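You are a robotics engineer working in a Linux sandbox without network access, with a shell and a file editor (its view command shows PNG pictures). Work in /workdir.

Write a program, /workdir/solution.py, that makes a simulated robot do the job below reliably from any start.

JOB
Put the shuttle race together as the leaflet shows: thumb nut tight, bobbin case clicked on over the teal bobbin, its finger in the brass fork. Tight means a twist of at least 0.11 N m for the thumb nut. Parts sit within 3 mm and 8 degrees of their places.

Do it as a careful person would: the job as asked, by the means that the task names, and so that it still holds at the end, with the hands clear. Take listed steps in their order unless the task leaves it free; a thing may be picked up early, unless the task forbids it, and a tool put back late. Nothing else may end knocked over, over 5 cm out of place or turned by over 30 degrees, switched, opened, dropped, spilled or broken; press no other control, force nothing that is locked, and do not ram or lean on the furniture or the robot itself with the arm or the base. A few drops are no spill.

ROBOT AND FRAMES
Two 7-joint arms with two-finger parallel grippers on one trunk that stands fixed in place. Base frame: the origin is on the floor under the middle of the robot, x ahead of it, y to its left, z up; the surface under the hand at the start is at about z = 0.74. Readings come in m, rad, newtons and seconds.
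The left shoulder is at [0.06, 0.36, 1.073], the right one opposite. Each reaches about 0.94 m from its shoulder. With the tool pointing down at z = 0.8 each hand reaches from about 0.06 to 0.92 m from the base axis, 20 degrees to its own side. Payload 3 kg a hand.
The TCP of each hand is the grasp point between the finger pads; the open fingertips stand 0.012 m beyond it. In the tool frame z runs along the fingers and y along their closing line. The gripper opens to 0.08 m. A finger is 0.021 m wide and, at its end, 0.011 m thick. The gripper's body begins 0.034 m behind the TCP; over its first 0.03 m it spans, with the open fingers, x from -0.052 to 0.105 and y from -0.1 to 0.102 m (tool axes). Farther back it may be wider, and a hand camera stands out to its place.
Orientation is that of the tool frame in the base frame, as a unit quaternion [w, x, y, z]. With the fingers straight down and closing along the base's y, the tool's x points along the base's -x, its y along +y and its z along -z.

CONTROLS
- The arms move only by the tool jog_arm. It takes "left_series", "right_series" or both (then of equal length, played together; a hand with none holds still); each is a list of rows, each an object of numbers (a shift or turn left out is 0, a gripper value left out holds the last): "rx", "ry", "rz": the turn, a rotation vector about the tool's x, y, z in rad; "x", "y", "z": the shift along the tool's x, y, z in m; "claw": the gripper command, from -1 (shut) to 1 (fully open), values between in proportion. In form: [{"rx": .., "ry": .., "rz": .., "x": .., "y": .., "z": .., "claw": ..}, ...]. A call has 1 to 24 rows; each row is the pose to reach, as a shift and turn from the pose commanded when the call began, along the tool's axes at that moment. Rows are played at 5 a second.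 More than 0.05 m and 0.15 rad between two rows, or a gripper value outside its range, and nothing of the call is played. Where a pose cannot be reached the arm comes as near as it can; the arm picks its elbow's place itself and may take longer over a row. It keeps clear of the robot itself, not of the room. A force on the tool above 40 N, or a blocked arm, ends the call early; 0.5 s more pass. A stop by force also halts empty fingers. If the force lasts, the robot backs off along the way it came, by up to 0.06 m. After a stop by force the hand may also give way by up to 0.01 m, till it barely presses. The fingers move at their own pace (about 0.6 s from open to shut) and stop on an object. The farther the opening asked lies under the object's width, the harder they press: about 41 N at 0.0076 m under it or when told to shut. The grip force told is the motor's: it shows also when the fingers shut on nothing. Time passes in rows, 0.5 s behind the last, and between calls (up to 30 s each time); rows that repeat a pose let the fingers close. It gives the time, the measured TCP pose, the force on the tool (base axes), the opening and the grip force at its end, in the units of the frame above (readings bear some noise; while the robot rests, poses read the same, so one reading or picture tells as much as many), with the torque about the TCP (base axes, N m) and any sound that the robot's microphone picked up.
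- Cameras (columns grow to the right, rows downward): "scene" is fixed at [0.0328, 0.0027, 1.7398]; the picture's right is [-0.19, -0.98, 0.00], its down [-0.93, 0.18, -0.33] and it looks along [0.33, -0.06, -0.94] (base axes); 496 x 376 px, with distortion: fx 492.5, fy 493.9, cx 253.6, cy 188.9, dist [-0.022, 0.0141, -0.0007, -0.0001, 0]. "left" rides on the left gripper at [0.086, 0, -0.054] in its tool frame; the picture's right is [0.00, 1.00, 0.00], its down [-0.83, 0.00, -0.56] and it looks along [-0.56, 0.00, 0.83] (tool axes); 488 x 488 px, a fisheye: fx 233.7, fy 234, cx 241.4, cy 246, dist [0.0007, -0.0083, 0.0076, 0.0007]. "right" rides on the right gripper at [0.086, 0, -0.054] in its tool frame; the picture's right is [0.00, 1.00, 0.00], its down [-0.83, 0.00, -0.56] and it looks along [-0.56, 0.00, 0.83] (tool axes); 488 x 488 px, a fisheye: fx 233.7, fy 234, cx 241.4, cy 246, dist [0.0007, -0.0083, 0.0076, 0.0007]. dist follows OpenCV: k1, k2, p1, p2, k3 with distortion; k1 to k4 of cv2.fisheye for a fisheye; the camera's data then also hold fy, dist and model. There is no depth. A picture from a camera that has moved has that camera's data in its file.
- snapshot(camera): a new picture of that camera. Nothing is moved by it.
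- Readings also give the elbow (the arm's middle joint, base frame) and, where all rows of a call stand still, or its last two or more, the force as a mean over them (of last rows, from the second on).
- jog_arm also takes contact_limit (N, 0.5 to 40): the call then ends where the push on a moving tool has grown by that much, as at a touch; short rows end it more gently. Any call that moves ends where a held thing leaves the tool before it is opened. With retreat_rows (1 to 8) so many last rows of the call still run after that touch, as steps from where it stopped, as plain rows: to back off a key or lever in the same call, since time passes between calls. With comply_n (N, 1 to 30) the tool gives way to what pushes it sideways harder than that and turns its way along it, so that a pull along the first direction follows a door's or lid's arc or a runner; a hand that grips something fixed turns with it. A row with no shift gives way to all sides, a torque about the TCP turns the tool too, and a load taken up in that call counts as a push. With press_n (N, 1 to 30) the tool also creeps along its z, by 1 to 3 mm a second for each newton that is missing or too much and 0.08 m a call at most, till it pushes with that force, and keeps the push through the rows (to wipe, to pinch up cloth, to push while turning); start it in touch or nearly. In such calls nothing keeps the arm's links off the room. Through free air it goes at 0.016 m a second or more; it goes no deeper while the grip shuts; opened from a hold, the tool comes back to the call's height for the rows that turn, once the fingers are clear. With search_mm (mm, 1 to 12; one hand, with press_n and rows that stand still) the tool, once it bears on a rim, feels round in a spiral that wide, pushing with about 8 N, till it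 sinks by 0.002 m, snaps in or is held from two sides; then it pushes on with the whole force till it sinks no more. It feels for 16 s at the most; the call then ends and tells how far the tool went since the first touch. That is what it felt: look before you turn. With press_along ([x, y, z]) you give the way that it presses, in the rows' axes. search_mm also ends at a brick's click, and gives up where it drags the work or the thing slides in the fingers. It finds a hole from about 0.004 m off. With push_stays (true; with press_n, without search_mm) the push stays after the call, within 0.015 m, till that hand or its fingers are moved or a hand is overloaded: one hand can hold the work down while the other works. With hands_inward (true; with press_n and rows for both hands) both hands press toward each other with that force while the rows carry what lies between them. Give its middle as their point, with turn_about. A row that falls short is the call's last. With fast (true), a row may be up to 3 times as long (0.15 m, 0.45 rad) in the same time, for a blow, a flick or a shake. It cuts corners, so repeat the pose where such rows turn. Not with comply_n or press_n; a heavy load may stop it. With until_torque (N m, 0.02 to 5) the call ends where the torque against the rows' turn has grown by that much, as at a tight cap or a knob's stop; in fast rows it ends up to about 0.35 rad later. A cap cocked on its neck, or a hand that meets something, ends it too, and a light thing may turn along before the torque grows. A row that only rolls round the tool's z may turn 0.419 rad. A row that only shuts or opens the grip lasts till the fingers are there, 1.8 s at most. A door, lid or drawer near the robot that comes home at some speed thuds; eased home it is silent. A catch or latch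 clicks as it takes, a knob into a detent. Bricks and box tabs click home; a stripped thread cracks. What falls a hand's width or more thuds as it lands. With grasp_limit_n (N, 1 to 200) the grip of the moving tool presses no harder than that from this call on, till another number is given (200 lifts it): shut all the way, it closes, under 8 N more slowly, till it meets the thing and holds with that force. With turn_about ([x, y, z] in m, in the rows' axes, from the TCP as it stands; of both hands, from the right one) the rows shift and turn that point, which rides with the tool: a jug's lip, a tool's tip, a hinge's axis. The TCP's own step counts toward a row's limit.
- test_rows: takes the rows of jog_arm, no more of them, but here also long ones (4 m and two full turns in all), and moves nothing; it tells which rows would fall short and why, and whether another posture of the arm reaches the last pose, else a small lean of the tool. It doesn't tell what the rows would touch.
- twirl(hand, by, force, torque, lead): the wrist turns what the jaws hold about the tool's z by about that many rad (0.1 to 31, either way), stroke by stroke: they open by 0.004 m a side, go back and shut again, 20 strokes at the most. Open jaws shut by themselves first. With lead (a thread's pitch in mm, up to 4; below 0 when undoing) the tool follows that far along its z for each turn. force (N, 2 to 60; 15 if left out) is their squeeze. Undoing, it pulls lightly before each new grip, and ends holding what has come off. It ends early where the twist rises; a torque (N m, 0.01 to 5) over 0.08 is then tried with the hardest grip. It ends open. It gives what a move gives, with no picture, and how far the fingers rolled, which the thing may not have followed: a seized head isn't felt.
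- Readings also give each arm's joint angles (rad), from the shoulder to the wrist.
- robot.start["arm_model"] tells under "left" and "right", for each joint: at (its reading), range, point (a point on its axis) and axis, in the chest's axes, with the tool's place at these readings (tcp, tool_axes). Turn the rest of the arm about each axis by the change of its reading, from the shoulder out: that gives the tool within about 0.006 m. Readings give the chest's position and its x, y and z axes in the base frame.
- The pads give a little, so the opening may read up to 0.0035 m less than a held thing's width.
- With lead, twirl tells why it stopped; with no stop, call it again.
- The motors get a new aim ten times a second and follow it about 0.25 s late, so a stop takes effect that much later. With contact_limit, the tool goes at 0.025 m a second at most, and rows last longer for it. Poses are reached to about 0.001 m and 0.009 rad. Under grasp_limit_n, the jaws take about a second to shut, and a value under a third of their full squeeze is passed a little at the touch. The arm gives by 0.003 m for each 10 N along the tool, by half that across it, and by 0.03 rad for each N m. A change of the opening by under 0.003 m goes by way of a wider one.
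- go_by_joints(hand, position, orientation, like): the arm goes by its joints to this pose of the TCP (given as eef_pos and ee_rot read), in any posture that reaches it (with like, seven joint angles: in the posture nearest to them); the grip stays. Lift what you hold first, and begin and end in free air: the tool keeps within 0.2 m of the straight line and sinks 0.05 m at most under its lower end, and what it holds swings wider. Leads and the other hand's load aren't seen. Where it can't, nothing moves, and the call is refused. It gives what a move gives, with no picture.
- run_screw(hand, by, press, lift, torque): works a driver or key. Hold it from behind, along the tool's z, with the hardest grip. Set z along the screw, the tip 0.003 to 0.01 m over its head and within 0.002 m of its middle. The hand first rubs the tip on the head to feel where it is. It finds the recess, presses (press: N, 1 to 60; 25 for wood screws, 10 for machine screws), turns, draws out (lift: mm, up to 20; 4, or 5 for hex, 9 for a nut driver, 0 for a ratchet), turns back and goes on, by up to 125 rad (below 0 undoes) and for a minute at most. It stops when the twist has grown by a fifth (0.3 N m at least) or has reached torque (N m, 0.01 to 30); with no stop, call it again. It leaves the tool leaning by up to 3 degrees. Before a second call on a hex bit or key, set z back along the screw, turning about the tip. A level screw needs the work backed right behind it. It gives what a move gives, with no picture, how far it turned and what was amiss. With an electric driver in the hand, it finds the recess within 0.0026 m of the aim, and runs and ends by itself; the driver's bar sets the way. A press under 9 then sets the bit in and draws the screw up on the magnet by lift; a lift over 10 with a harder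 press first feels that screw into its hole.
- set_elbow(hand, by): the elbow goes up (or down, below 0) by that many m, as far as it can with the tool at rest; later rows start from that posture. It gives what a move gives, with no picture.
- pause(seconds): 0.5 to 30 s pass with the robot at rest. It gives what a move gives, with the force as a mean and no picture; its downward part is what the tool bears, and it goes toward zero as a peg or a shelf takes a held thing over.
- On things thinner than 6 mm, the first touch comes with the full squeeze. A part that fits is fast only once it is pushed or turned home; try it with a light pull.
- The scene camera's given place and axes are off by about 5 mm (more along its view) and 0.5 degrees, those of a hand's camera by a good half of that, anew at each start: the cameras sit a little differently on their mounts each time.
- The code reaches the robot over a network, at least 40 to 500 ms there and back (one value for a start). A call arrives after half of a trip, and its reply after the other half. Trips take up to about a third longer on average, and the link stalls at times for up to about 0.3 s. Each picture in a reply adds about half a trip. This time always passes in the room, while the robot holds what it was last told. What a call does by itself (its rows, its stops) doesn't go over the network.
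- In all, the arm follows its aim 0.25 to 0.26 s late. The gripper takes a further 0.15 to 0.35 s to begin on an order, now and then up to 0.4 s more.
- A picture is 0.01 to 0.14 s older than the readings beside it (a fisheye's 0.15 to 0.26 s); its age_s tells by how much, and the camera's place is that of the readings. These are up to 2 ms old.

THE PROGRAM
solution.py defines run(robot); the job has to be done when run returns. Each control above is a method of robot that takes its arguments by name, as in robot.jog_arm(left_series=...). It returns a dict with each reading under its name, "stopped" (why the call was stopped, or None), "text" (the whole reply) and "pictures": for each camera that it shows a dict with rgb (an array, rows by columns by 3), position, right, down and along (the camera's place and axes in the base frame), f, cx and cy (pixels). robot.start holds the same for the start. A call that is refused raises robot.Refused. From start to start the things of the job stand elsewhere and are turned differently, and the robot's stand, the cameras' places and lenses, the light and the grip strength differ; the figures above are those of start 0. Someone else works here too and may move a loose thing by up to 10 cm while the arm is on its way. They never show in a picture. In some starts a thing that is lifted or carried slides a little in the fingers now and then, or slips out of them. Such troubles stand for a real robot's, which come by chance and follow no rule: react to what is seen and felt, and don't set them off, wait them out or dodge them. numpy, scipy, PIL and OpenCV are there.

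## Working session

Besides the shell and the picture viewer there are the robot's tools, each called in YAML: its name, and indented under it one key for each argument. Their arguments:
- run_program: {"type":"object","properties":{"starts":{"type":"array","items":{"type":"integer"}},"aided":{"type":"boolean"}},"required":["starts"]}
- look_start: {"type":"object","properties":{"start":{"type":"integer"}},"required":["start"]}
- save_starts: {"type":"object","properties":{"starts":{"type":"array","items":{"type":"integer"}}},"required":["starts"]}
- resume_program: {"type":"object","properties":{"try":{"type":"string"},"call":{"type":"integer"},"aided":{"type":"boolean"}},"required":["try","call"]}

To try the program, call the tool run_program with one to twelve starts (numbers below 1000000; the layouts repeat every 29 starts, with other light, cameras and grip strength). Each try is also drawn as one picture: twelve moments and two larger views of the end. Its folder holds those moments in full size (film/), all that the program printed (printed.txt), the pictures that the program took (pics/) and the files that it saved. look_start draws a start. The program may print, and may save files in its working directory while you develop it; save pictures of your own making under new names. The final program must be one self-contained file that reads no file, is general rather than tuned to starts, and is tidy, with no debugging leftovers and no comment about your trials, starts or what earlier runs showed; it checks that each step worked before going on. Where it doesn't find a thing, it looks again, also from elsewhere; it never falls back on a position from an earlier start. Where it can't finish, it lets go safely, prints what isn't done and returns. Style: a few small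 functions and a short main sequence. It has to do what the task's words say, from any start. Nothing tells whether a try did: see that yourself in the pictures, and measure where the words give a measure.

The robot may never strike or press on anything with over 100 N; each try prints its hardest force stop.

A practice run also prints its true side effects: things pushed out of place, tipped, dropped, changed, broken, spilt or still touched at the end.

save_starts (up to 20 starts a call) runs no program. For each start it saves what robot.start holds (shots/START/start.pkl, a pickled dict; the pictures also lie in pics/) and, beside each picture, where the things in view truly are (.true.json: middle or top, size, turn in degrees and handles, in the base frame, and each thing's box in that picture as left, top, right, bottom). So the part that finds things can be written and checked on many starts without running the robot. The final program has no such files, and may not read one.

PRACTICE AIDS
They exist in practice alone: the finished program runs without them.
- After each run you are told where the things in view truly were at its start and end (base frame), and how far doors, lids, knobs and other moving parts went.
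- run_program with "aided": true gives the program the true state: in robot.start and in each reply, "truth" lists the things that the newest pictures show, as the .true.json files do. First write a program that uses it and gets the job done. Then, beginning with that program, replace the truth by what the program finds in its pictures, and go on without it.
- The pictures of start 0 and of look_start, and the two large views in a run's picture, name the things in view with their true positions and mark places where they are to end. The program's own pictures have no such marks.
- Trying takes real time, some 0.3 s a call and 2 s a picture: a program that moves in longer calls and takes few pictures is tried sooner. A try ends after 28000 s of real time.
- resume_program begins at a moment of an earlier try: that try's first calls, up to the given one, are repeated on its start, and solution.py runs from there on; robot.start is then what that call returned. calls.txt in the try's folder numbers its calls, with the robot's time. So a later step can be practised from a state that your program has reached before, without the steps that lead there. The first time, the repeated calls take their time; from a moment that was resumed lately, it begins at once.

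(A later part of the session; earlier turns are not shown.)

```bash
cd /workdir && cat dev/c1_shapes.py dev/c2_vision.py
```

```text
"""Puts the shuttle race together: hook, bobbin, ring, thumb nut, bobbin case.

Lengths are in mm and angles in degrees. A pose is a 4 x 4 matrix.
"""
from contextlib import suppress
from functools import lru_cache
from itertools import product

import cv2
import numpy as np
from numpy.linalg import inv, norm
from scipy import ndimage
from scipy.optimize import linprog
from scipy.spatial.transform import Rotation

TABLE = 740.0


# ---------------------------------------------------------------- poses

def pose(x=0, y=0, z=0, rx=0, ry=0, rz=0):
    """The pose with this shift and rotation vector."""
    T = np.eye(4)
    T[:3, :3] = Rotation.from_rotvec([rx, ry, rz], degrees=True).as_matrix()
    T[:3, 3] = x, y, z
    return T


def numbers(T):
    """The shift and rotation vector of a pose."""
    return np.r_[T[:3, 3], Rotation.from_matrix(T[:3, :3]).as_rotvec(degrees=True)]


def apply(T, points):
    return points @ T[:3, :3].T + T[:3, 3]


def heading(T):
    return np.degrees(np.arctan2(T[1, 0], T[0, 0]))


def lean(T):
    return np.degrees(np.arccos(np.clip(T[2, 2], -1, 1)))


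def apart(A, B):
    return norm((A - B)[:2, 3])


def wrap(angle):
    return (angle + 180) % 360 - 180


DOWN = pose(ry=180)


# ---------------------------------------------------------------- shapes

def box(x0, x1, y0, y1, z0, z1):
    return ('box', x0, x1, y0, y1, z0, z1)


def tube(outer, z0, z1, inner=0, arc=(0, 360), x=0, y=0):
    return ('tube', x, y, inner, outer, *np.radians(arc), z0, z1)


# Each part stands on z = 0 and is turned as in the finished race: stud towards +x, fork towards +y.
SHAPES = {
    'race': (box(-57.9, 57.9, -35.9, 35.9, 3.1, 14.9), tube(27, 14.9, 22.2), tube(27, 22.2, 27.3, 21.5),
             tube(21.5, 22.2, 27.3, 14.7, (186, 354)), box(-43, -25, -6.6, 6.6, 14.9, 27.3),
             box(25, 43, -6.6, 6.6, 14.9, 27.3), tube(2.4, 27.3, 35, x=-37), tube(2.4, 27.3, 42, x=37)),
    'hook': (tube(13.8, 0, 1.7), tube(21, 0, 5.1, 13.05, (3, 177)), tube(14.85, 5.1, 14.7, 13.05, (18, 162)),
             tube(2.7, 1.7, 16.5)),
    'bobbin': (tube(10.25, 0, 0.6, 3), tube(9.6, 0.6, 10.8, 3), tube(10.25, 10.8, 11.4, 3)),
    'ring': (tube(26.9, 0, 4.5, 16.5), tube(6.85, 0, 4.5, 3, x=37), tube(6.85, 0, 4.5, 3, x=-37),
             box(24, 33, -4.8, 4.8, 0, 4.5), box(-33, -24, -4.8, 4.8, 0, 4.5),
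             box(2.9, 6.9, 18.2, 23.9, 4.5, 12.4), box(-6.9, -2.9, 18.2, 23.9, 4.5, 12.4)),
    'nut': (tube(8.5, 0, 1.7, 2.75), tube(6.7, 1.7, 6, 2.75), tube(9.7, 6, 15.6, 2.75)),
    'case': (tube(12.3, 0, 14, 10.8), tube(12.3, 14, 16.7), box(-1.6, 1.6, 11, 23.9, 13.4, 16.4),
             box(-9.4, 9.4, -2.7, 2.7, 16.7, 18.5)),
    'tray': (box(-95, 95, -115, 115, 0, 6), box(-95, -89, -115, 115, 6, 11), box(89, 95, -115, 115, 6, 11),
             box(-89, 89, -115, -109, 6, 11), box(-89, 89, 109, 115, 6, 11), tube(22, 6, 15, x=44, y=48)),
}
# Where each part sits in the race, in the leaflet's order.
SEATS = {'hook': pose(z=22), 'bobbin': pose(z=23.7), 'ring': pose(z=28), 'nut': pose(x=37, z=32.5),
         'case': pose(z=23.7)}
ROUND = ('bobbin', 'nut')


def seated(name):
    """A part's shape at its seat in the race."""
    x, _, z = SEATS[name][:3, 3]
    return tuple((kind, a + x, b + x * (kind == 'box'), *size, z0 + z, z1 + z)
                 for kind, a, b, *size, z0, z1 in SHAPES[name])


def inside(shape, points):
    x, y, z = np.moveaxis(points, -1, 0)
    hit = np.zeros(x.shape, bool)
    for kind, *size, z0, z1 in shape:
        if kind == 'box':
            here = (x > size[0]) & (x < size[1]) & (y > size[2]) & (y < size[3])
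        else:
            cx, cy, inner, outer, a0, a1 = size
            r = np.hypot(x - cx, y - cy)
            here = (r >= inner) & (r < outer)
            if a1 - a0 < 6:
                here &= (np.arctan2(y - cy, x - cx) - a0) % (2 * np.pi) < a1 - a0
        hit |= here & (z >= z0) & (z < z1)
    return hit


@lru_cache(None)
def lattice(shape, step=1.5):
    """Points that fill a shape."""
    low, high = creases(shape)[:, :3].min(0) + 0.2, creases(shape)[:, :3].max(0)
    points = np.mgrid[tuple(slice(a, b, step) for a, b in zip(low, high))].reshape(3, -1).T
    return points[inside(shape, points)]


def lying(name, tip, spin=0, centred=True):
    """The pose of a part that is turned about its axis, tipped over by so much, and rests on z = 0."""
    T = pose(rx=tip) @ pose(rz=spin)
    points = apply(T, creases(SHAPES[name])[:, :3])
    return pose(*-points.mean(0)[:2] * centred, -points[:, 2].min()) @ T


def dotted(lines):
    """Points about 1 mm apart on polylines, as rows of position and tangent."""
    rows = [np.zeros((0, 6))]
    for line in lines:
        for a, b in zip(np.array(line, float), np.array(line[1:], float)):
            n = max(1, round(norm(b - a)))
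            along = (np.arange(n)[:, None] + 0.5) / n
            rows.append(np.c_[a + (b - a) * along, np.tile((b - a) / norm(b - a), (n, 1))])
    return np.vstack(rows)


def filled_around(shape, edge):
    """How many of twelve points round each edge point lie in the shape."""
    u = np.cross(edge[:, 3:], [0, 0, 1])
    u[norm(u, axis=1) < 0.5] = 1, 0, 0
    v = np.cross(edge[:, 3:], u)
    return sum(inside(shape, edge[:, :3] + 0.25 * (np.cos(a) * u + np.sin(a) * v))
               for a in np.radians(np.arange(15, 360, 30)))


@lru_cache(None)
def creases(shape):
    lines = []
    for kind, *size, z0, z1 in shape:
        if kind == 'box':
            corners = [(size[i], size[j]) for i, j in ((0, 2), (1, 2), (1, 3), (0, 3))]
            outlines = [corners + corners[:1]]
        else:
            cx, cy, inner, outer, a0, a1 = size
            outlines = [[(cx + r * np.cos(a), cy + r * np.sin(a)) for a in np.linspace(a0, a1, int(r * (a1 - a0)) + 6)]
                        for r in (inner, outer) if r]
            corners = [arc[end] for end in (0, -1) for arc in outlines] if a1 - a0 < 6 else []
            outlines += [corners[:2], corners[2:]]
        lines += [[(*p, z) for p in outline] for outline in outlines for z in (z0, z1)]
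        lines += [[(*p, z0), (*p, z1)] for p in corners]
    edge = dotted(lines)
    return edge[np.isin(filled_around(shape, edge), (2, 3, 4, 8, 9, 10))]


def contours(shape, eye):
    """The lines along which the round sides turn away from the eye."""
    lines = []
    for _, cx, cy, _, outer, a0, a1, z0, z1 in (solid for solid in shape if solid[0] == 'tube'):
        far = np.hypot(eye[0] - cx, eye[1] - cy)
        for side in (-1, 1) if far > outer + 15 else ():
            a = np.arctan2(eye[1] - cy, eye[0] - cx) + side * np.arccos(outer / far)
            if (a - a0) % (2 * np.pi) < a1 - a0:
                lines.append([(cx + outer * np.cos(a), cy + outer * np.sin(a), z) for z in (z0, z1)])
    edge = dotted(lines)
    return edge[filled_around(shape, edge) < 8]


def visible_edges(shape, T, eye, others=()):
    """The edges of a shape at pose T that are hidden neither by itself nor by the other (shape, pose) pairs."""
    eye = apply(inv(T), eye)
    edge = np.vstack([creases(shape), contours(shape, eye)])
    sight = eye - edge[:, :3]
    sight /= norm(sight, axis=1)[:, None]
    rays = edge[:, None, :3] + sight[:, None] * np.r_[0.3:6:0.5, 6:45:1.2][:, None] + [0, 0, 0.01]
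    hidden = inside(shape, rays).any(1)
    for other, where in others:
        hidden |= inside(other, apply(inv(where) @ T, rays[:, 1:])).any(1)
    return edge[~hidden]


# ---------------------------------------------------------------- pictures

FINGERS_ROW = 292    # the hand's own fingers fill its picture from this row on
# How much greener and redder than the table each thing is, and the tolerance.
TINTS = {'table': (0, 0, 1), 'tray': (-0.5, 2.5, 2.1), 'nut': (6.6, 8.4, 4), 'ring': (-2.8, -3.7, 2),
         **dict.fromkeys(('race', 'hook', 'bobbin', 'case'), (-1.9, -0.15, 0.9))}


def sample(image, pixels):
    return cv2.remap(image, pixels.astype(np.float32), None, cv2.INTER_CUBIC)


class View:
    """A hand camera's picture. Its hand's mount corrects the camera's given place."""

    def __init__(self, picture, hand):
        self.picture, self.hand = picture, hand
        self.given = np.eye(4)
        self.given[:3] = np.c_[picture['right'], picture['down'], picture['along'], apply(hand.at, CAMERA)]
        bright, red, blue = cv2.split(cv2.cvtColor(picture['rgb'].astype(np.float32), cv2.COLOR_RGB2YCrCb))
        self.light = cv2.merge([cv2.GaussianBlur(channel, (0, 0), blur) * gain / np.median(bright)
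                                for channel, blur, gain in ((bright, 0.5, 1), (red, 0.8, 4), (blue, 0.8, 4))])
        red, green, blue = cv2.split(np.log(cv2.GaussianBlur(picture['rgb'].astype(np.float32), (0, 0), 1) + 3))
        self.tint = cv2.merge([(green - (red + blue) / 2) / 0.05, (red - blue) / 0.16])
        self.fresh = np.ones(bright.shape, np.float32)

    @property
    def eye(self):
        return (self.given @ self.hand.mount)[:3, 3]

    def pixels(self, points, change=np.eye(4)):
        x, y, z = np.moveaxis(apply(inv(self.given @ self.hand.mount @ change), points), -1, 0)
        r, lens = np.hypot(x, y) + 1e-9, self.picture
        angle = np.arctan2(r, z)
        scale = angle * np.polyval([*lens['dist'][3::-1], 1], angle ** 2) / r
        return np.stack([lens['f'] * x * scale + lens['cx'], lens['fy'] * y * scale + lens['cy']], -1)

    def shows(self, pixels, lowest=400):
        middle = (np.array(self.light.shape[1::-1]) - 1) / 2
        return (norm(pixels - middle, axis=-1) < middle.min() - 8) & (pixels[..., 1] < lowest)

    def sharpness(self, points):
        """How well the picture shows these points of a level surface."""
        sight = points - self.eye
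        return 9e4 * (sight[..., 2] / (sight ** 2).sum(-1)) ** 2 * self.shows(self.pixels(points), FINGERS_ROW)

    def ignore(self, shape, T, others):
        """Leaves the edges of a known thing out of all later searches in this picture."""
        for pixel in self.pixels(apply(T, visible_edges(shape, T, self.eye, others)[:, :3])):
            cv2.circle(self.fresh, np.round(pixel).astype(int).tolist(), 1, 0, -1)

    def coloured(self, name):
        """Where the picture has the colour of this thing."""
        *tint, tolerance = TINTS[name]
        return (norm(self.tint - self.hand.table_tint - tint, axis=-1) < tolerance).astype(np.float32)

    def nearest_edge(self, pixels, normals, reach):
        """How far along each normal the nearest edge of the picture lies, and how distinct it is (0 to 1)."""
        t = np.arange(-reach - 1, reach + 1.01, 0.25)
        line = pixels[:, None] + t[:, None] * normals[:, None]
        half = 0.5 * normals[:, None, ::-1] * [1, -1]
        profile = (sample(self.light, line + half) + sample(self.light, line - half)) / 2
        slope, t = norm(profile[:, 4:] - profile[:, :-4], axis=-1), t[3:-3]
        before, here, after = slope[:, :-2], slope[:, 1:-1], slope[:, 2:]
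        peaks = (here > before) & (here >= after)
        best = np.arange(len(pixels)), (peaks * here / (here + 0.15) * np.exp(-(t / reach) ** 2)).argmax(1)
        between = (before - after)[best] / np.minimum((before - 2 * here + after)[best], -1e-6)
        return t[best[1]] + np.clip(between, -1, 1) / 8, peaks[best] / (1 + (0.05 / (here[best] + 1e-6)) ** 2)


def edge_equations(view, edge, T, reach, with_mount):
    """Per edge point: its change with the six numbers of the pose (and the mount), its error and its weight."""
    points = apply(T, edge[:, :3])
    pixels = view.pixels(points)
    tangent = view.pixels(apply(T, edge[:, :3] + edge[:, 3:])) - pixels
    length = norm(tangent, axis=1) + 1e-9
    normals = tangent[:, ::-1] * [1, -1] / length[:, None]
    error, weight = view.nearest_edge(pixels, normals, reach)
    nudges = [pose(*nudge) for nudge in np.eye(6) * 0.01]
    moved = [view.pixels(apply(T @ nudge, edge[:, :3])) for nudge in nudges]
    moved += [view.pixels(points, nudge) if with_mount else pixels for nudge in nudges]
    share = view.shows(pixels) * sample(view.fresh, pixels[None])[0].clip(0, 1) * length / length.max()
    return ((np.array(moved) - pixels) * normals).sum(-1).T / 0.01, error, weight * share, share


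def fit(views, shape, T, give, others=(), reaches=(7, 6, 5, 4, 3, 2, 1.5, 1.5), with_mount=False):
    """Draws a shape's edges onto those of the pictures, from pose T on, which may give by so much in each of its
    six numbers. Returns the pose and the share of the edges that the pictures bear out."""
    stiffness = 1 / np.r_[give, 3, 3, 3, 0.5, 0.5, 0.5] ** 2
    first, hand = T, views[0].hand
    for step, reach in enumerate(reaches):
        if step % 4 == 0:
            edges = [visible_edges(shape, T, view.eye, others) for view in views]
        rows = [edge_equations(view, edge, T, reach, with_mount) for view, edge in zip(views, edges) if len(edge)]
        if not rows:
            return T, 0
        change, error, weight, share = (np.concatenate(column) for column in zip(*rows))
        support = (weight * np.exp(-(error / 0.7) ** 2)).sum() / max(share.sum(), 20)
        weight = weight / (1 + (error / (0.3 * reach)) ** 2)
        so_far = np.r_[numbers(inv(first) @ T), numbers(hand.mount) * with_mount]
        delta = np.linalg.solve(change.T @ (change * weight[:, None]) + np.diag(stiffness),
                                change.T @ (weight * error) - stiffness * so_far)
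        T = T @ pose(*delta[:6])
        hand.mount = hand.mount @ pose(*delta[6:])
    return T, support


def best_fit(views, shape, starts, give, others=()):
    return max((fit(views, shape, T, give, others) for T in starts), key=lambda result: result[1])
```

```bash
cd /workdir && cat dev/c3_search.py dev/c5_look.py dev/dbg.py
```

```text
# ---------------------------------------------------------------- finding things

def level_grid(middle, half, cell):
    x, y = np.meshgrid(*(m + np.arange(-h, h + 0.1, cell) for m, h in zip(middle, half)), indexing='ij')
    return np.stack([x, y, 0 * x + TABLE], -1)


def disc(radius):
    return cv2.getStructuringElement(cv2.MORPH_ELLIPSE, (2 * radius + 1,) * 2)


def template(shape, rest, cell):
    """The level edges of a shape lying in this way, seen from above: places, directions and heights."""
    edge = visible_edges(shape, rest, np.array([0, 0, 400]))
    points, tangents = apply(rest, edge[:, :3]), edge[:, 3:] @ rest[:3, :3].T
    level = np.flatnonzero(abs(tangents[:, 2]) < 0.6)
    level = level[::max(round(cell), len(level) // 90)]
    return points[level] @ [1, 1j, 0], np.angle(tangents[level] @ [1, 1j, 0]), 2 * np.round(points[level, 2] / 2)


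def edge_maps(view, points, mask):
    """How distinct the picture's edges within a mask are on a grid of points, for each of eight directions."""
    pixels = view.pixels(points)
    dx, dy = np.gradient(cv2.GaussianBlur(sample(view.light, pixels), (0, 0), 0.7), axis=(0, 1))
    edges = ((dy - 1j * dx) ** 2).sum(-1)
    edges *= sample(mask, pixels) * view.shows(pixels, FINGERS_ROW) / (abs(edges) + 0.03 ** 2)
    return [(edges * np.exp(-1j * np.pi * k / 4)).real.astype(np.float32) for k in range(8)]


def sightings(view, bench, name, rests=(np.eye(4),), near=None):
    """The places at which a picture may show a thing, as (score, pose), the best first."""
    shape, far = bench.shapes[name], view.eye[2] - TABLE
    size = norm(creases(shape)[:, :2], axis=1).max() + 5
    cell = far / 125 * max(1, size / 30) ** 0.5
    middle, half = (view.eye + 0.35 * far * view.given[:3, 2], 0.75 * far) if near is None else (near[:3, 3], 35)
    grid, rim = level_grid(middle[:2], [half + size] * 2, cell), int(size / cell) + 1
    grid[..., 2] += bench.ground[bench.cells(grid)] * (name in SEATS)
    mask = cv2.dilate(cv2.morphologyEx(view.coloured(name), cv2.MORPH_OPEN, np.ones((2, 2))), disc(3)) * view.fresh
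    maps = lru_cache(None)(lambda z: edge_maps(view, grid + [0, 0, z], mask))
    spots, found = grid[rim:-rim, rim:-rim], []
    for rest in rests:
        places, directions, heights = template(shape, rest, cell)
        count = 1 if name in ROUND and lean(rest) == 0 else int(4 * abs(places).max() / cell)
        scores = np.zeros((count, *spots.shape[:2]), np.float32)
        for score, turn in zip(scores, np.arange(count) * 2 * np.pi / count):
            cells = np.round(places * np.exp(1j * turn) / cell) + rim * (1 + 1j)
            for at, k, z in zip(cells, np.round((directions + turn) * 8 / np.pi).astype(int) % 8, heights):
                score += maps(z)[k][int(at.real):, int(at.imag):][:len(score), :len(score)]
        best = scores.max(0) * bench.open[bench.cells(spots)] / len(places)
        for i, j in np.argwhere((best > 0.2) & (best == cv2.dilate(best, disc(int(8 / cell))))):
            found.append((best[i, j], pose(*spots[i, j], rz=360 * scores[:, i, j].argmax() / count) @ rest))
    return sorted(found, key=lambda sighting: -sighting[0])


def spots_seen(views, bench, name, taken=()):
    """The sightings of a thing in pictures from afar, one for each place, the best first."""
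    found = [(score * min(1, view.sharpness(T[:3, 3]) / 0.3), T)
             for view in views for score, T in sightings(view, bench, name)]
    spots = []
    for score, T in sorted(found, key=lambda sighting: -sighting[0]):
        if all(apart(T, other) > 18 for other in [*taken, *(spot for _, spot in spots)]):
            spots.append((score, T))
    return spots[:8]


class Bench:
    """The hands, what stands on the table, and maps of its height in cells of 1 mm."""

    CORNER, SIZE = np.array([200, -700]), (804, 1304)

    def __init__(self, hands):
        self.hands, self.shapes, self.poses, self.bumps = hands, dict(SHAPES), {}, np.zeros((0, 3))
        self.tall, self.open = np.zeros(self.SIZE, np.float32), np.ones(self.SIZE, np.float32)
        self.redraw()

    def cells(self, points):
        index = np.clip(np.round(points[..., :2] - self.CORNER), 0, np.array(self.SIZE) - 1).astype(int)
        return index[..., 0], index[..., 1]

    def read(self, heights, points):
        return TABLE + heights[self.cells(points)]

    def heights(self, names):
        heights = np.zeros(self.SIZE, np.float32)
        for name in set(names) & set(self.poses):
            points = apply(self.poses[name], lattice(self.shapes[name]))
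            np.maximum.at(heights, self.cells(points), points[:, 2] + 0.5 - TABLE)
        return cv2.morphologyEx(heights, cv2.MORPH_CLOSE, np.ones((3, 3)))

    def redraw(self):
        """solid: tray and race. ground: the same without rims and pins. near, wide: everything, with margins."""
        self.solid, things = self.heights(('tray', 'race')), self.heights(self.poses)
        self.ground = cv2.morphologyEx(self.solid, cv2.MORPH_OPEN, np.ones((17, 17)))
        np.maximum.at(things, self.cells(self.bumps), self.bumps[:, 2] - TABLE)
        self.near = np.maximum(self.tall, sum(cv2.dilate(things, disc(margin)) for margin in (1, 2, 4)) / 3)
        self.wide = np.maximum(self.tall, cv2.dilate(things, np.ones((45, 45))))

    def bump(self, points):
        """Notes that something unknown stopped these points of the hand."""
        self.bumps = np.vstack([self.bumps, points[points[:, 2] < points[:, 2].min() + 5]])
        self.redraw()

    def build_in(self, name):
        """From now on the part counts as a piece of the race."""
        del self.poses[name]
        self.shapes['race'] += seated(name)
        self.redraw()

    def depth(self, points, wide=False):
        """How deep these points would be in something."""
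        return self.read(self.wide if wide else self.near, points) - points[:, 2]

    def headroom(self, points):
        """How far these points must rise to pass over everything, also over a part that is not on the map."""
        return max(self.depth(points, wide=True).max() + 8, TABLE + 21 - points[:, 2].min())

    def overlap(self, points, wide=False):
        return np.maximum(self.depth(points, wide), 0).sum()

    def map_tall_things(self, views):
        """Any large patch that hides the table is taken to rise steeply from its front edge on.
        tall: that height. open: where a part may lie. room: how far the table is bare all round."""
        grid = level_grid((600, -50), (400, 650), 4)
        weights = [view.sharpness(grid) for view in views]
        votes = sum(weight * sample(view.coloured('table'), view.pixels(grid)) for view, weight in zip(views, weights))
        bare = ndimage.binary_opening(votes > sum(weights) / 2, disc(3))
        bare |= self.read(cv2.dilate(self.heights(['tray']), np.ones((31, 31))), grid) > TABLE
        labels, _ = ndimage.label(bare)
        bare = labels == np.bincount(labels[bare]).argmax()
        hidden = ndimage.binary_opening(~bare & (bare.cumsum(0) + ~bare.any(0) > 0), np.ones((11, 11)))
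        labels, _ = ndimage.label(hidden)
        hidden &= np.bincount(labels.ravel())[labels] > 1200
        rows = np.arange(len(grid))[:, None]
        tall = np.minimum(1.7 * 4 * (rows - np.maximum.accumulate(rows * ~hidden)), 270)
        on_table = np.roll(bare.cumsum(0) > 0, -11, 0) & (tall < 60)
        self.tall, self.open, self.room = (np.kron(cells, np.ones((4, 4))).astype(np.float32) for cells in (
            cv2.dilate(tall, np.ones((7, 11))), on_table, 4 * ndimage.distance_transform_edt(bare)))
        self.redraw()

    def take_stock(self, views, race):
        """Where the loose parts seem to lie, no two in one place."""
        on_race = [race @ pose(x, y) for x in range(-50, 51, 20) for y in range(-30, 31, 20)]
        self.spots = {name: spots_seen(views, self, name, on_race)[:4] for name in SEATS}
        choices = [spots + [(0, None)] for spots in self.spots.values()]

        def merit(choice):
            places = [T for _, T in choice if T is not None]
            return sum(score for score, _ in choice) - sum(apart(A, B) < 18 for A, B in product(places, places) if A is not B)

        for name, (_, T) in zip(SEATS, max(product(*choices), key=merit)):
            if T is not None:
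                self.poses[name] = T
        self.redraw()

    def resting(self, name, T):
        """The pose in which a part would come to rest on the tray or the race if let down from this one."""
        points = apply(T, creases(SHAPES[name])[:, :3])
        middle = apply(T, lattice(SHAPES[name]).mean(0))
        rise = np.c_[np.ones(len(points)), points[:, :2] - middle[:2]]
        z, a, b = linprog([1, 0, 0], -rise, points[:, 2] - self.read(self.solid, points),
                          bounds=[(None, None), (-0.4, 0.4), (-0.4, 0.4)]).x
        return pose(*middle + [0, 0, z], np.degrees(b), -np.degrees(a)) @ pose(*-middle) @ T


def learn_table_tint(views):
    grid = level_grid((520, 0), (70, 450), 6)
    views[0].hand.table_tint = np.median(np.vstack(
        [sample(view.tint, view.pixels(grid))[view.sharpness(grid) > 0.03] for view in views]), 0)


# ---------------------------------------------------------------- looking

FLAT = (4, 4, 0.005, 0.005, 0.005, 9)  # how far a thing that stands on level ground may be from where it seems to be
ASKEW = (4, 4, 5, 8, 8, 9)
SURVEY = [(520, 340, 1080, 0), (520, 110, 1080, 0), (320, 110, 970, 10), (320, 340, 970, 10)]


def survey(bench):
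    """Eight pictures of the whole table."""
    views = []
    for hand in bench.hands:
        for x, y, z, tilt in SURVEY:
            hand.travel(pose(x, y * hand.sign, z, ry=tilt) @ DOWN @ pose(*-CAMERA), bench, 80)
            views.append(hand.look())
        learn_table_tint(views[-4:])
    map_table(views, bench)
    return views


def map_table(views, bench):
    """Finds the tray and the tall things."""
    starts = [T @ pose(rz=turn) for _, T in spots_seen(views, bench, 'tray')[:4] for turn in (0, 180)]
    starts += [bench.poses['tray']] if 'tray' in bench.poses else []
    if starts:
        bench.poses['tray'], support = best_fit(views, SHAPES['tray'], starts, (9, 9, *FLAT[2:]))
        log('tray', support, err('tray', bench.poses['tray']))  # DEV
    bench.map_tall_things(views)


def look_at(hand, bench, spot, ahead=65, height=125, rolls=range(-130, 131, 10)):
    """A picture with the spot at this x of the tool and so far under the camera, or as near to that as there is room."""
    def cost(T):
        overlap = bench.overlap(apply(pose(z=-10) @ hand.in_reach(T), hull(80)))
        return hand.strain(T) + overlap + abs(hand.roll(T) - hand.roll(hand.aim)) / 100 + T[2, 3] / 10

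    goal = min((hand.above(spot, height + higher, roll) @ pose(-ahead, 0, -CAMERA[2])
                for roll in rolls for higher in (0, 25, 50, 90)), key=cost)
    hand.travel(hand.in_reach(goal), bench, None if hand.part else 80)
    return hand.look()


def follow_up(view, bench):
    """Corrects the poses of tray and race from a close picture. Tells whether the race was seen at its place."""
    seen = set()
    for name, reach in ('tray', 190), ('race', 130):
        if name in bench.poses and norm(bench.poses[name][:2, 3] - view.eye[:2]) < reach:
            T, support = fit([view], bench.shapes[name], bench.poses[name], FLAT, view.hand.bodies())
            log('   follow', name, support, numbers(inv(bench.poses[name]) @ T)[[0, 1, 5]], err(name, T))  # DEV
            if support > 0.25:
                bench.poses[name] = T
                seen.add(name)
    if 'race' in seen:
        view.ignore(bench.shapes['race'], bench.poses['race'], view.hand.bodies())
    bench.redraw()
    return 'race' in seen


def race_in(view, bench):
    """The race as a picture from above shows it, at whatever height it seems to be."""
    found = sightings(view, bench, 'race')
    if not found:
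        return None, 0
    starts = [found[0][1] @ pose(z=z, rz=turn) for z in (-6, 0, 6) for turn in (0, 180)]
    return best_fit([view], bench.shapes['race'], starts, (4, 4, 4, 0.5, 0.5, 9))


def calibrate(hand, bench, spot):
    """Finds the race, and how the camera sits on the hand, from pictures on three sides. Tells whether they agree."""
    hand.mount, views, seen = np.eye(4), [], []
    for roll in -110, 0, 110:
        views.append(look_at(hand, bench, spot, 75, 135, range(roll - 30, roll + 31, 10)))
        spot, support = race_in(views[-1], bench)
        log('race', hand.side, support, err('race', spot))  # DEV
        if support < 0.3:
            return False
        seen.append(spot[:3, 3] - [0, 0, TABLE])
        bench.poses['race'] = spot
        bench.redraw()
    x, y, *shift = np.linalg.lstsq(np.vstack([np.c_[np.eye(3, 2), -view.given[:3, :3]] for view in views]),
                                   np.concatenate(seen), rcond=None)[0]
    hand.mount = pose(*shift)
    views.append(look_at(hand, bench, spot, 0, 135))
    race, _ = best_fit(views, SHAPES['race'], [pose(x, y, TABLE, rz=heading(spot) + turn) for turn in (0, 180)], FLAT)
    for _ in range(2):
        race, support = fit(views, SHAPES['race'], race, FLAT, reaches=(4, 3, 3, 2, 2, 1.5, 1.5), with_mount=True)
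    log('mount', np.array(shift), numbers(hand.mount), support, err('race', race))  # DEV
    bench.poses['race'] = race
    return support > 0.35 and norm(shift) < 15


def get_bearings(bench):
    """Maps the table, finds the race and the parts, and calibrates the hands' cameras."""
    for _ in range(3):
        with suppress(Trouble):
            views = survey(bench)
            for _, spot in spots_seen(views, bench, 'race')[:1] * 2:
                if all(calibrate(hand, bench, bench.poses.get('race', spot)) for hand in bench.hands[::-1]):
                    map_table(views, bench)
                    return bench.take_stock(views, spot)
        bench.poses.pop('race', None)
    raise Trouble('the race is not to be seen')


def watch_race(hand, bench):
    """A picture from where the hand is, if the race is still under it. Else finds the race again and gives None."""
    view = hand.look()
    if follow_up(view, bench):
        return view
    for height in 220, 320:
        race, support = race_in(look_at(hand, bench, bench.poses['race'], 30, height), bench)
        if support > 0.2:
            race, support = race_in(look_at(hand, bench, race, 75, 140), bench)
            log('race anew', support, err('race', race))  # DEV
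            if support > 0.3:
                bench.poses['race'] = pose(*race[:2, 3], TABLE, rz=heading(race))
                bench.redraw()
                return None
    raise Trouble('the race is not to be seen')


# The ways in which a part can lie other than upright: how far it is tipped, and how it is turned about its axis.
TIPPED = {'bobbin': [(90, 0)], 'nut': [(93, 0), (180, 0)], 'ring': [], 'hook': [(187, 0), (110, 180)],
          'case': [(90, 0), (90, 115), (90, -115), (180, 0)]}


def poses_near(views, bench, name, T):
    """Fits a part to the pictures as sighted and upside down: standing level, resting on something, or higher up."""
    shape, others = SHAPES[name], [(bench.shapes['race'], bench.poses['race'])]
    starts = [T] + [T @ pose(rz=180)] * (name == 'ring')
    if lean(T) < 30:
        yield from (fit(views, shape, start, FLAT, others) for start in starts)
        starts += [start @ lying(name, 180, 180, centred=False) for start in starts if name != 'bobbin']
    sight = views[0].eye - T[:3, 3]
    for start in [bench.resting(name, start) for start in starts] + [pose(*7 * sight / sight[2]) @ S for S in starts]:
        found, support = fit(views, shape, start, ASKEW, others)
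        points = apply(found, creases(shape)[:, :3])
        sunk = (bench.read(bench.ground, points) - points[:, 2]).max()
        yield found, support - 0.03 - (lean(found) > 30) * (0.02 + 0.02 * max(sunk - 2, 0))


def inspect(bench, name, spot):
    """The pose of a part near this spot, from a picture from above and one from aside; None if it is not there."""
    hand, views = hand_for(bench, spot), []
    for ahead in 65, 10:
        views.append(look_at(hand, bench, spot, ahead))
        follow_up(views[-1], bench)
    seat = bench.poses['race'] @ SEATS[name]
    results = [result for T in [spot] + [seat] * int(0.1 < norm(spot - seat) and apart(spot, seat) < 30)
               for result in poses_near(views, bench, name, T)]
    for rests in [np.eye(4)], [lying(name, *way) for way in TIPPED[name]]:
        for _, T in sightings(views[0], bench, name, rests, spot)[:1 + 2 * len(rests)]:
            results += poses_near(views, bench, name, T)
        T, support = max(results, key=lambda result: result[1])
        log('inspect', hand.side, name, [(round(s, 2), round(lean(R))) for R, s in sorted(results, key=lambda r: -r[1])[:5]], err(name, T))  # DEV
        if support > 0.45:
            break
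    if support < 0.35:
        return None
    if name in ROUND or lean(T) > 30:
        return T
    return best_fit(views, SHAPES[name], [T @ pose(rz=turn) for turn in (-7, 0, 7)], ASKEW if lean(T) > 0.1 else FLAT,
                    [(bench.shapes['race'], bench.poses['race'])])[0]


def likely_spots(bench, name, last):
    """Where to look for a part: where it was last seen, round about there, where else it seemed to be, anywhere."""
    tried = []
    if last is not None:
        yield last
        view = look_at(hand_for(bench, last), bench, last, 0, 260)
        follow_up(view, bench)
        tried = [last] + [T for _, T in spots_seen([view], bench, name, [last])[:2]]
        yield from tried[1:]
    yield from (T for _, T in bench.spots[name] if all(apart(T, other) > 18 for other in tried))
    for _ in range(2):
        yield from (T for _, T in spots_seen(survey(bench), bench, name)[:5])


def locate(bench, name):
    """Finds a part. Another part that was taken to lie there is now looked for at this one's old place."""
    last = bench.poses.pop(name, None)
    for spot in likely_spots(bench, name, last):
        T = inspect(bench, name, spot)
        if T is not None:
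            for mistaken in [other for other in SEATS if other in bench.poses and apart(bench.poses[other], T) < 14]:
                bench.poses[mistaken] = T if last is None else last
            bench.redraw()
            bench.poses[name] = T
            log('located', name, err(name, T))  # DEV
            return T
    return None
import pickle, os, time  # DEV
np.set_printoptions(precision=2, suppress=True, linewidth=200, legacy='1.25')  # DEV
KEPT = []; CLOCK = [0, None]; TRUTH = {}; CALLS = [0]; LINES = []  # DEV
NAME = dict(race='shuttle race', hook='shuttle hook', ring='race ring', case='bobbin case', nut='thumb nut', bobbin='teal bobbin', tray='shuttle parts tray')  # DEV
def log(*a): LINES.append(' '.join(map(str, [f'[{len(KEPT)} c{CALLS[0]} {CLOCK[0]:.0f}s]', *[round(float(v), 2) if isinstance(v, (float, np.floating)) else v for v in a]])))  # DEV
def report(): open('log.txt', 'w').write('\n'.join(LINES) + '\n')  # DEV
_print = print  # DEV
def print(*a): log('PRINT', *a); report(); _print(*a)  # DEV
def keep(view, **more):  # DEV
    h = view.hand; b = BENCH[0] if BENCH else None  # DEV
    pickle.dump(dict(view.picture, side=h.side, mount=h.mount, at=h.at, width=h.width, part=h.part, hold=h.hold, tint=getattr(h, 'table_tint', None), truth=dict(TRUTH), call=CALLS[0], joints=CLOCK[1][h.side + '_joint angles'], poses=dict(b.poses), shapes=dict(b.shapes), **more), open(f'v{len(KEPT) + 1:03d}.pkl', 'wb')); KEPT.append(1); report()  # DEV
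BENCH = []; _init = Bench.__init__  # DEV
def _spy_init(self, hands): _init(self, hands); BENCH[:] = [self]  # DEV
Bench.__init__ = _spy_init  # DEV
def true_pose(k):  # DEV
    t = TRUTH[NAME[k]]; c = np.array(t['centre']) * 1000  # DEV
    return pose(c[0], c[1], t['foot_top_z'][0] * 1000, rz=t['yaw'] + (90 if k == 'tray' else 0)) @ pose(y=-dict(hook=3.75, case=5.8).get(k, 0))  # DEV
def err(k, T):  # DEV
    if T is None or NAME[k] not in TRUTH: return np.zeros(0) if T is None else np.r_[T[:3, 3], heading(T), lean(T)].round(1)  # DEV
    R = true_pose(k); return np.r_[(T - R)[:3, 3], wrap(heading(T) - heading(R)) * (k not in ROUND), lean(T), TRUTH[NAME[k]]['tilt']].round(1)  # DEV
def tell(k): return ('true', numbers(inv(true_pose('race')) @ true_pose(k))[[0, 1, 2, 5]].round(1), TRUTH[NAME[k]]['tilt']) if NAME[k] in TRUTH else ''  # DEV
class Spy:  # DEV
    def __init__(s, robot): s.r = robot; s.start = robot.start; s.Refused = robot.Refused; TRUTH.update({t['name']: t for t in robot.start.get('truth') or []})  # DEV
    def __getattr__(s, n):  # DEV
        def f(**k):  # DEV
            r = getattr(s.r, n)(**k); CALLS[0] += 1; TRUTH.update({t['name']: t for t in r.get('truth') or []}); return r  # DEV
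        return f  # DEV
```

```bash
cd /workdir && head -60 runs/047_start12/log.txt | cut -c1-260; echo; grep -n "ring" runs/047_start12/log.txt | head -50 | cut -c1-220
```

```text
[8 c31 48s] tray 0.44 [-5.8 -5.4 -0.  -0.9  0.   0. ]
[9 c35 68s] race right 0.54 [-4.9  1.9 -1.8 -0.7  0.4  0. ]
[9 c37 76s]   SHORT right [629.4 157.6 819.8] 24.74 [ 0.55  1.06  0.3   1.1  -0.31  1.02 -1.09] : row 1
[9 c37 76s]   elbow [ 0.46  1.09  0.46  1.1  -0.47  1.05 -1.03] [ 0.55  1.06  0.3   1.1  -0.31  1.02 -1.09] [-0.9  1.1  0.2] 1.3 
[10 c40 79s] race right 0.62 [ 4.9 -2.7 -1.3 -0.6  0.4  0. ]
[10 c42 85s]   SHORT right [660.9  92.8 820.3] 129.58 [ 0.47  0.98  0.25  1.24 -0.26  0.96 -2.92] : row 1
[10 c42 85s]   elbow [ 0.27  1.05  0.56  1.22 -0.58  1.02 -2.79] [ 0.47  0.98  0.25  1.24 -0.26  0.96 -2.92] [0.  0.1 0.1] 1.5 
[11 c44 86s] race right 0.63 [ 2.9  5.1 -1.  -0.6  0.2  0. ]
[12 c47 90s] mount [3.02 4.55 1.43] [ 2.23  3.49  0.88 -0.45  0.31 -0.16] 0.57 [ 0.5  0.7 -0.  -0.3  0.   0. ]
[13 c53 107s] race left 0.62 [-0.7  3.6 -2.  -0.4  0.3  0. ]
[14 c56 112s] race left 0.6 [-2.8  1.7 -2.  -0.5  0.3  0. ]
[14 c58 118s]   SHORT left [785.9 169.4 819.6] 86.06 [ 0.49  0.99 -0.35  1.25  0.35  0.96  0.55] : row 1
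[14 c58 118s]   elbow [ 0.56  1.01 -0.44  1.24  0.45  0.98  0.51] [ 0.49  0.99 -0.35  1.25  0.35  0.96  0.55] [ 0.  -0.4  0.3] 1.2 
[15 c60 120s] race left 0.53 [ 0.8 -2.9 -2.3 -0.4  0.2  0. ]
[16 c64 125s] mount [ 3.18  2.04 -1.11] [ 2.65  2.1  -1.13  0.01  0.17  0.15] 0.53 [ 0.3  0.4 -0.  -0.4  0.   0. ]
[16 c64 125s] tray 0.54 [-0.2 -0.4  0.  -0.5  0.   0. ]
[16 c64 125s] stock ('hook', array([-2. ,  2.4])) ('bobbin', array([ 0.8, -1.4])) ('ring', array([ 0.3, -1.7])) ('nut', array([ 1.1, -0.8])) ('case', array([1.2, 1. ]))
[17 c69 154s]    follow tray 0.68 [1.14 0.71 0.07] [ 0.6  0.7  0.  -0.5  0.   0. ]
[18 c73 159s] inspect right hook [(0.58, 0), (0.58, 1), (0.57, 0), (0.28, 8), (0.24, 171)] [ 0.  -0.4  0.8  1.7  0.5  0. ]
[18 c73 159s] located hook [ 0.1 -0.4  0.8  1.8  0.5  0. ]
[18 c73 159s] sits hook [-325.1  -254.54  -21.23  161.26    0.52] ('true', array([-326.2, -251.8,    0. ,  159. ]), 0)
[18 c73 159s] grip right hook [ -2.41   6.89  18.5  166.  ] 17.4 cost 4.88 5.92 roll -35.05
[19 c76 164s] hover hook 0.51 [-0.27  0.17  0.16 -0.22  0.24 -0.8 ]
[20 c82 174s] in hand hook 0.47 [ 0.18 -0.43  0.19 -0.64  0.37  2.72] 16.7 [-0.2 -0.7  0.7 -0.9  0.3  0. ]
[20 c82 174s] gripped hook short 0.37 width 16.7 17.4 23.0
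[20 c84 181s]   jog stopped in row 6 (right hand): the held thing left the tool; the commanded pose is now the measured one [ 273.98 -134.     -8.3     0.68    0.07   53.19] {'contact_limit': 8}
[20 c84 181s] PRINT Looking again: stopped in row 6 (right hand): the held thing left the tool; the commanded pose is now the measured one.
[21 c89 187s]    follow tray 0.64 [-0.38 -0.5  -0.07] [ 0.4  0.1  0.  -0.5  0.   0. ]
[22 c92 191s]    follow tray 0.52 [-0.17  0.07 -0.02] [ 0.2  0.1  0.  -0.6  0.   0. ]
[22 c92 191s] inspect right hook [(0.57, 19), (0.39, 170), (0.34, 10), (0.3, 168), (0.3, 0)] [-1.3  2.3  9.6  0.4 19.2 19. ]
[22 c92 191s] located hook [-1.2  2.2  9.5  1.5 18.8 19. ]
[22 c92 191s] sits hook [-301.33 -196.08  -14.5   174.69   18.8 ] ('true', array([-303.1, -196.1,   -2. ,  174. ]), 19)
[22 c92 191s] grip right hook [ -1.55   7.13  18.5  159.  ] 17.4 cost 5.21 5.84 roll -31.04
[23 c96 198s] hover hook 0.52 [ 0.3   0.06  0.12 -0.25  0.13 -1.25]
[24 c102 207s] in hand hook 0.52 [ 0.59 -0.68 -0.09 -0.45  0.67  3.94] 16.4 [-1.4  1.6  9.5 -2.2 19.3 19. ]
[24 c102 207s] gripped hook short -0.44 width 16.4 17.4 22.9
[26 c115 249s] inspect left hook [(0.51, 1), (0.51, 0), (0.51, 1), (0.5, 0), (0.5, 1)] [ 0.1 -0.2 -0.3  1.1  1.   0. ]
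[26 c115 249s] located hook [ 0.1 -0.2 -0.3  1.2  1.   0. ]
[26 c115 249s] sits hook [-150.11   88.62  -22.27 -120.4     0.96] ('true', array([-148.8,   90. ,    0. , -122. ]), 0)
[26 c115 249s] grip left hook [-0.   6.1 18.5  0. ] 17.4 cost 0.02 0.5 roll 3.33
[27 c119 256s] hover hook 0.45 [ 0.16  0.03  0.11 -0.35 -0.13  1.7 ]
[28 c125 266s] in hand hook 0.45 [ 0.19 -0.24  0.06  0.04 -0.85  2.53] 16.6 [ 0.6 -1.2 -0.3  3.6  0.8  0. ]
[28 c125 266s] gripped hook short -0.54 width 16.6 17.4 22.8
[28 c128 278s]   SHORT left [714.9 140.  807.3] 113.11 [ 0.52  0.8  -0.23  1.61  0.24  0.76  1.05] : row 1
[28 c128 278s]   elbow [ 0.77  0.87 -0.53  1.59  0.55  0.83  0.88] [ 0.52  0.8  -0.23  1.61  0.24  0.76  1.05] [0.5 0.2 0.5] 1.4 
[29 c130 279s]    follow tray 0.57 [-0.99  0.76 -0.17] [-1.   0.4  0.  -0.7  0.   0. ]
[29 c130 279s]    follow race 0.5 [-0.12 -0.07 -0.01] [ 0.3  0.3 -0.  -0.4  0.   0. ]
[29 c130 279s] in hand hook 0.51 [ 0.72 -0.53 -0.08 -0.35 -0.15  2.53] 16.6 [0.2 0.5 0.6 3.  0.5 1. ]
[29 c133 285s] insert left hook [0. 0.] above 4.8 base [ 0.63 -0.2  27.25 -0.06] tips 32.8 ('true', array([-0.8, -0.1, 27. , -6. ]), 1)
[29 c133 285s]   ALT hook 1.25 1.36 0.25 0.99 0.35 0.29 0.9 0.7 0.33 0.29 0.31 -0.65 -0.76 4.8
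[30 c136 289s]    follow tray 0.6 [ 0.22 -0.25  0.06] [-0.7  0.3  0.  -0.7  0.   0. ]
[30 c136 289s]    follow race 0.52 [ 0.15 -0.19  0.02] [ 0.5  0.3 -0.  -0.4  0.   0. ]
[30 c136 289s] in hand hook 0.5 [ 0.78 -0.51 -0.08 -0.43 -0.15  2.5 ] 16.6 [-0.3  0.5  0.4  3.   0.5  1. ]
[30 c139 295s] insert left hook [-0.07  0.07] above 4.7 base [-0.02 -0.04 27.15 -0.19] tips 32.7 ('true', array([-0.1, -0.9, 27. , -6. ]), 1)
[30 c139 295s]   ALT hook -0.06 0.95 0.15 -0.39 -0.07 0.18 -0.48 0.28 0.22 0.54 0.3 -0.65 -0.76 4.7
[31 c142 298s]    follow tray 0.58 [-0.03 -0.06 -0.03] [-0.7  0.2  0.  -0.7  0.   0. ]
[31 c142 298s]    follow race 0.5 [-0.17 -0.11 -0.05] [ 0.5  0.1 -0.  -0.5  0.   0. ]
[31 c142 298s] in hand hook 0.52 [ 0.73 -0.52 -0.11 -0.24  0.    2.51] 16.6 [0.3 0.8 0.5 3.  0.3 1. ]
[31 c145 304s] insert left hook [ 0.02 -0.2 ] above 4.7 base [ 0.61 -0.46 27.15 -0.03] tips 32.7 ('true', array([-0.1, -0.9, 27. , -6. ]), 1)
[31 c145 304s]   ALT hook 0.65 0.96 0.15 0.36 -0.1 0.23 0.28 0.24 0.27 0.51 0.1 -0.65 -0.76 4.7

17:[16 c64 125s] stock ('hook', array([-2. ,  2.4])) ('bobbin', array([ 0.8, -1.4])) ('ring', array([ 0.3, -1.7])) ('nut', array([ 1.1, -0.8])) ('case', array([1.2, 1. ]))
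169:[64 c316 591s] inspect left ring [(0.74, 0), (0.74, 0), (0.71, 1), (0.71, 1), (0.71, 1)] [-0.4  0.4  0.   0.3  0.   0. ]
170:[64 c316 591s] located ring [-0.4  0.4  0.   0.3  0.   0. ]
171:[64 c316 591s] sits ring [ -80.37 -133.99  -28.     42.84    0.  ] ('true', array([ -81.2, -133.4,    0. ,   42. ]), 0)
172:[64 c316 591s] grip left ring [  0.   24.8  17.2 -90. ] 13.8 cost 50.96 0.0 roll 75.87
174:[65 c320 605s] hover ring 0.61 [-0.56 -0.54  0.2  -0.03  0.11 -0.03]
175:[65 c322 610s] PRINT Looking again: a finger met something beside the ring.
178:[67 c329 622s] inspect left ring [(0.73, 0), (0.73, 0), (0.71, 0), (0.7, 0), (0.7, 0)] [-0.3  0.4 -0.   0.3  0.   0. ]
179:[67 c329 622s] located ring [-0.3  0.4 -0.   0.3  0.   0. ]
180:[67 c329 622s] sits ring [ -80.23 -134.07  -28.     42.85    0.  ] ('true', array([ -81.2, -133.4,    0. ,   42. ]), 0)
181:[67 c329 622s] grip left ring [  0.    19.9   18.84 -89.51] 13.8 cost 83.57 inf roll 75.69
183:[68 c333 635s] hover ring 0.63 [-0.33 -0.52 -0.02  0.11  0.01 -0.12]
184:[68 c335 640s] PRINT Looking again: a finger met something beside the ring.
187:[70 c343 653s] inspect left ring [(0.73, 0), (0.73, 0), (0.71, 1), (0.71, 1), (0.71, 1)] [-0.2  0.3 -0.   0.3  0.   0. ]
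188:[70 c343 653s] located ring [-0.2  0.3 -0.   0.3  0.   0. ]
189:[70 c343 653s] sits ring [ -80.3  -134.21  -28.     42.85    0.  ] ('true', array([ -81.2, -133.4,    0. ,   42. ]), 0)
190:[70 c343 653s] grip left ring [  0.   -0.   13.2 135. ] 53.8 cost 156.11 0.45 roll -60.03
191:[71 c347 663s] hover ring 0.64 [-0.03  0.42  0.03  0.31  0.09 -0.11]
192:[71 c348 665s] PRINT Looking again: a finger met something beside the ring.
195:[73 c355 674s] inspect left ring [(0.71, 0), (0.7, 0), (0.69, 0), (0.69, 0), (0.68, 0)] [-0.3  0.3 -0.   0.2  0.   0. ]
196:[73 c355 674s] located ring [-0.3  0.3 -0.   0.2  0.   0. ]
197:[73 c355 674s] sits ring [ -80.31 -134.15  -28.     42.83    0.  ] ('true', array([ -81.2, -133.4,    0. ,   42. ]), 0)
198:[73 c355 674s] grip left ring [  0.    23.9   18.84 -89.51] 13.8 cost 220.29 inf roll 75.82
200:[74 c360 689s] hover ring 0.63 [-0.48 -0.51  0.08 -0.01  0.07 -0.15]
201:[74 c361 692s] PRINT Looking again: a finger met something beside the ring.
204:[76 c370 707s] inspect left ring [(0.72, 0), (0.72, 0), (0.69, 0), (0.69, 0), (0.69, 0)] [-0.3  0.6 -0.   0.3  0.   0. ]
205:[76 c370 707s] located ring [-0.3  0.6 -0.   0.3  0.   0. ]
206:[76 c370 707s] sits ring [ -80.15 -133.98  -28.     42.89    0.  ] ('true', array([ -81.2, -133.4,    0. ,   42. ]), 0)
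207:[76 c370 707s] grip left ring [  0.    23.9   18.84 -89.51] 13.8 cost 242.88 inf roll 75.86
209:[77 c375 721s] hover ring 0.62 [-0.3  -0.78  0.2  -0.06  0.08 -0.12]
210:[77 c377 726s] PRINT Looking again: a finger met something beside the ring.
215:[79 c386 740s] inspect left ring [(0.69, 0), (0.69, 0), (0.68, 1), (0.68, 1), (0.68, 1)] [-0.4  0.3  0.   0.2  0.   0. ]
216:[79 c386 740s] located ring [-0.4  0.3  0.   0.2  0.   0. ]
217:[79 c386 740s] sits ring [ -80.38 -134.04  -28.     42.77    0.  ] ('true', array([ -81.2, -133.4,    0. ,   42. ]), 0)
218:[79 c386 740s] grip left ring [  0.    27.7   18.84 -89.51] 13.8 cost 251.96 inf roll 75.9
222:[80 c391 754s] hover ring 0.61 [-0.32 -1.05  0.19  0.08  0.06  0.01]
223:[80 c392 758s] PRINT Looking again: a finger met something beside the ring.
226:[82 c401 772s] inspect left ring [(0.7, 0), (0.69, 0), (0.68, 1), (0.68, 1), (0.68, 1)] [-0.2  0.3  0.   0.3  0.   0. ]
227:[82 c401 772s] located ring [-0.2  0.3  0.   0.3  0.   0. ]
228:[82 c401 772s] sits ring [ -80.22 -134.23  -28.     42.85    0.  ] ('true', array([ -81.2, -133.4,    0. ,   42. ]), 0)
229:[82 c401 772s] grip left ring [   0.     0.    13.2 -135. ] 53.8 cost 276.82 0.0 roll 29.95
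232:[83 c405 784s] hover ring 0.66 [-0.04  0.14  0.16  0.05  0.16 -0.06]
233:[83 c406 788s] PRINT Looking again: a finger met something beside the ring.
238:[85 c416 803s] inspect left ring [(0.68, 0), (0.68, 0), (0.67, 1), (0.67, 1), (0.67, 1)] [-0.1  0.4  0.   0.2  0.   0. ]
239:[85 c416 803s] located ring [-0.1  0.4  0.   0.2  0.   0. ]
240:[85 c416 803s] sits ring [ -82.22 -133.93  -28.     42.33    0.  ] ('true', array([ -81.2, -133.4,    0. ,   42. ]), 0)
241:[85 c416 803s] grip left ring [  0.    27.7   18.84 -89.51] 13.8 cost 265.32 inf roll 75.87
245:[86 c421 817s] hover ring 0.62 [-0.59 -0.61  0.21  0.01  0.03  0.12]
246:[86 c423 822s] PRINT Looking again: a finger met something beside the ring.
249:[88 c432 837s] inspect left ring [(0.72, 0), (0.72, 0), (0.69, 0), (0.69, 0), (0.69, 0)] [-0.3  0.5  0.   0.2  0.   0. ]
```

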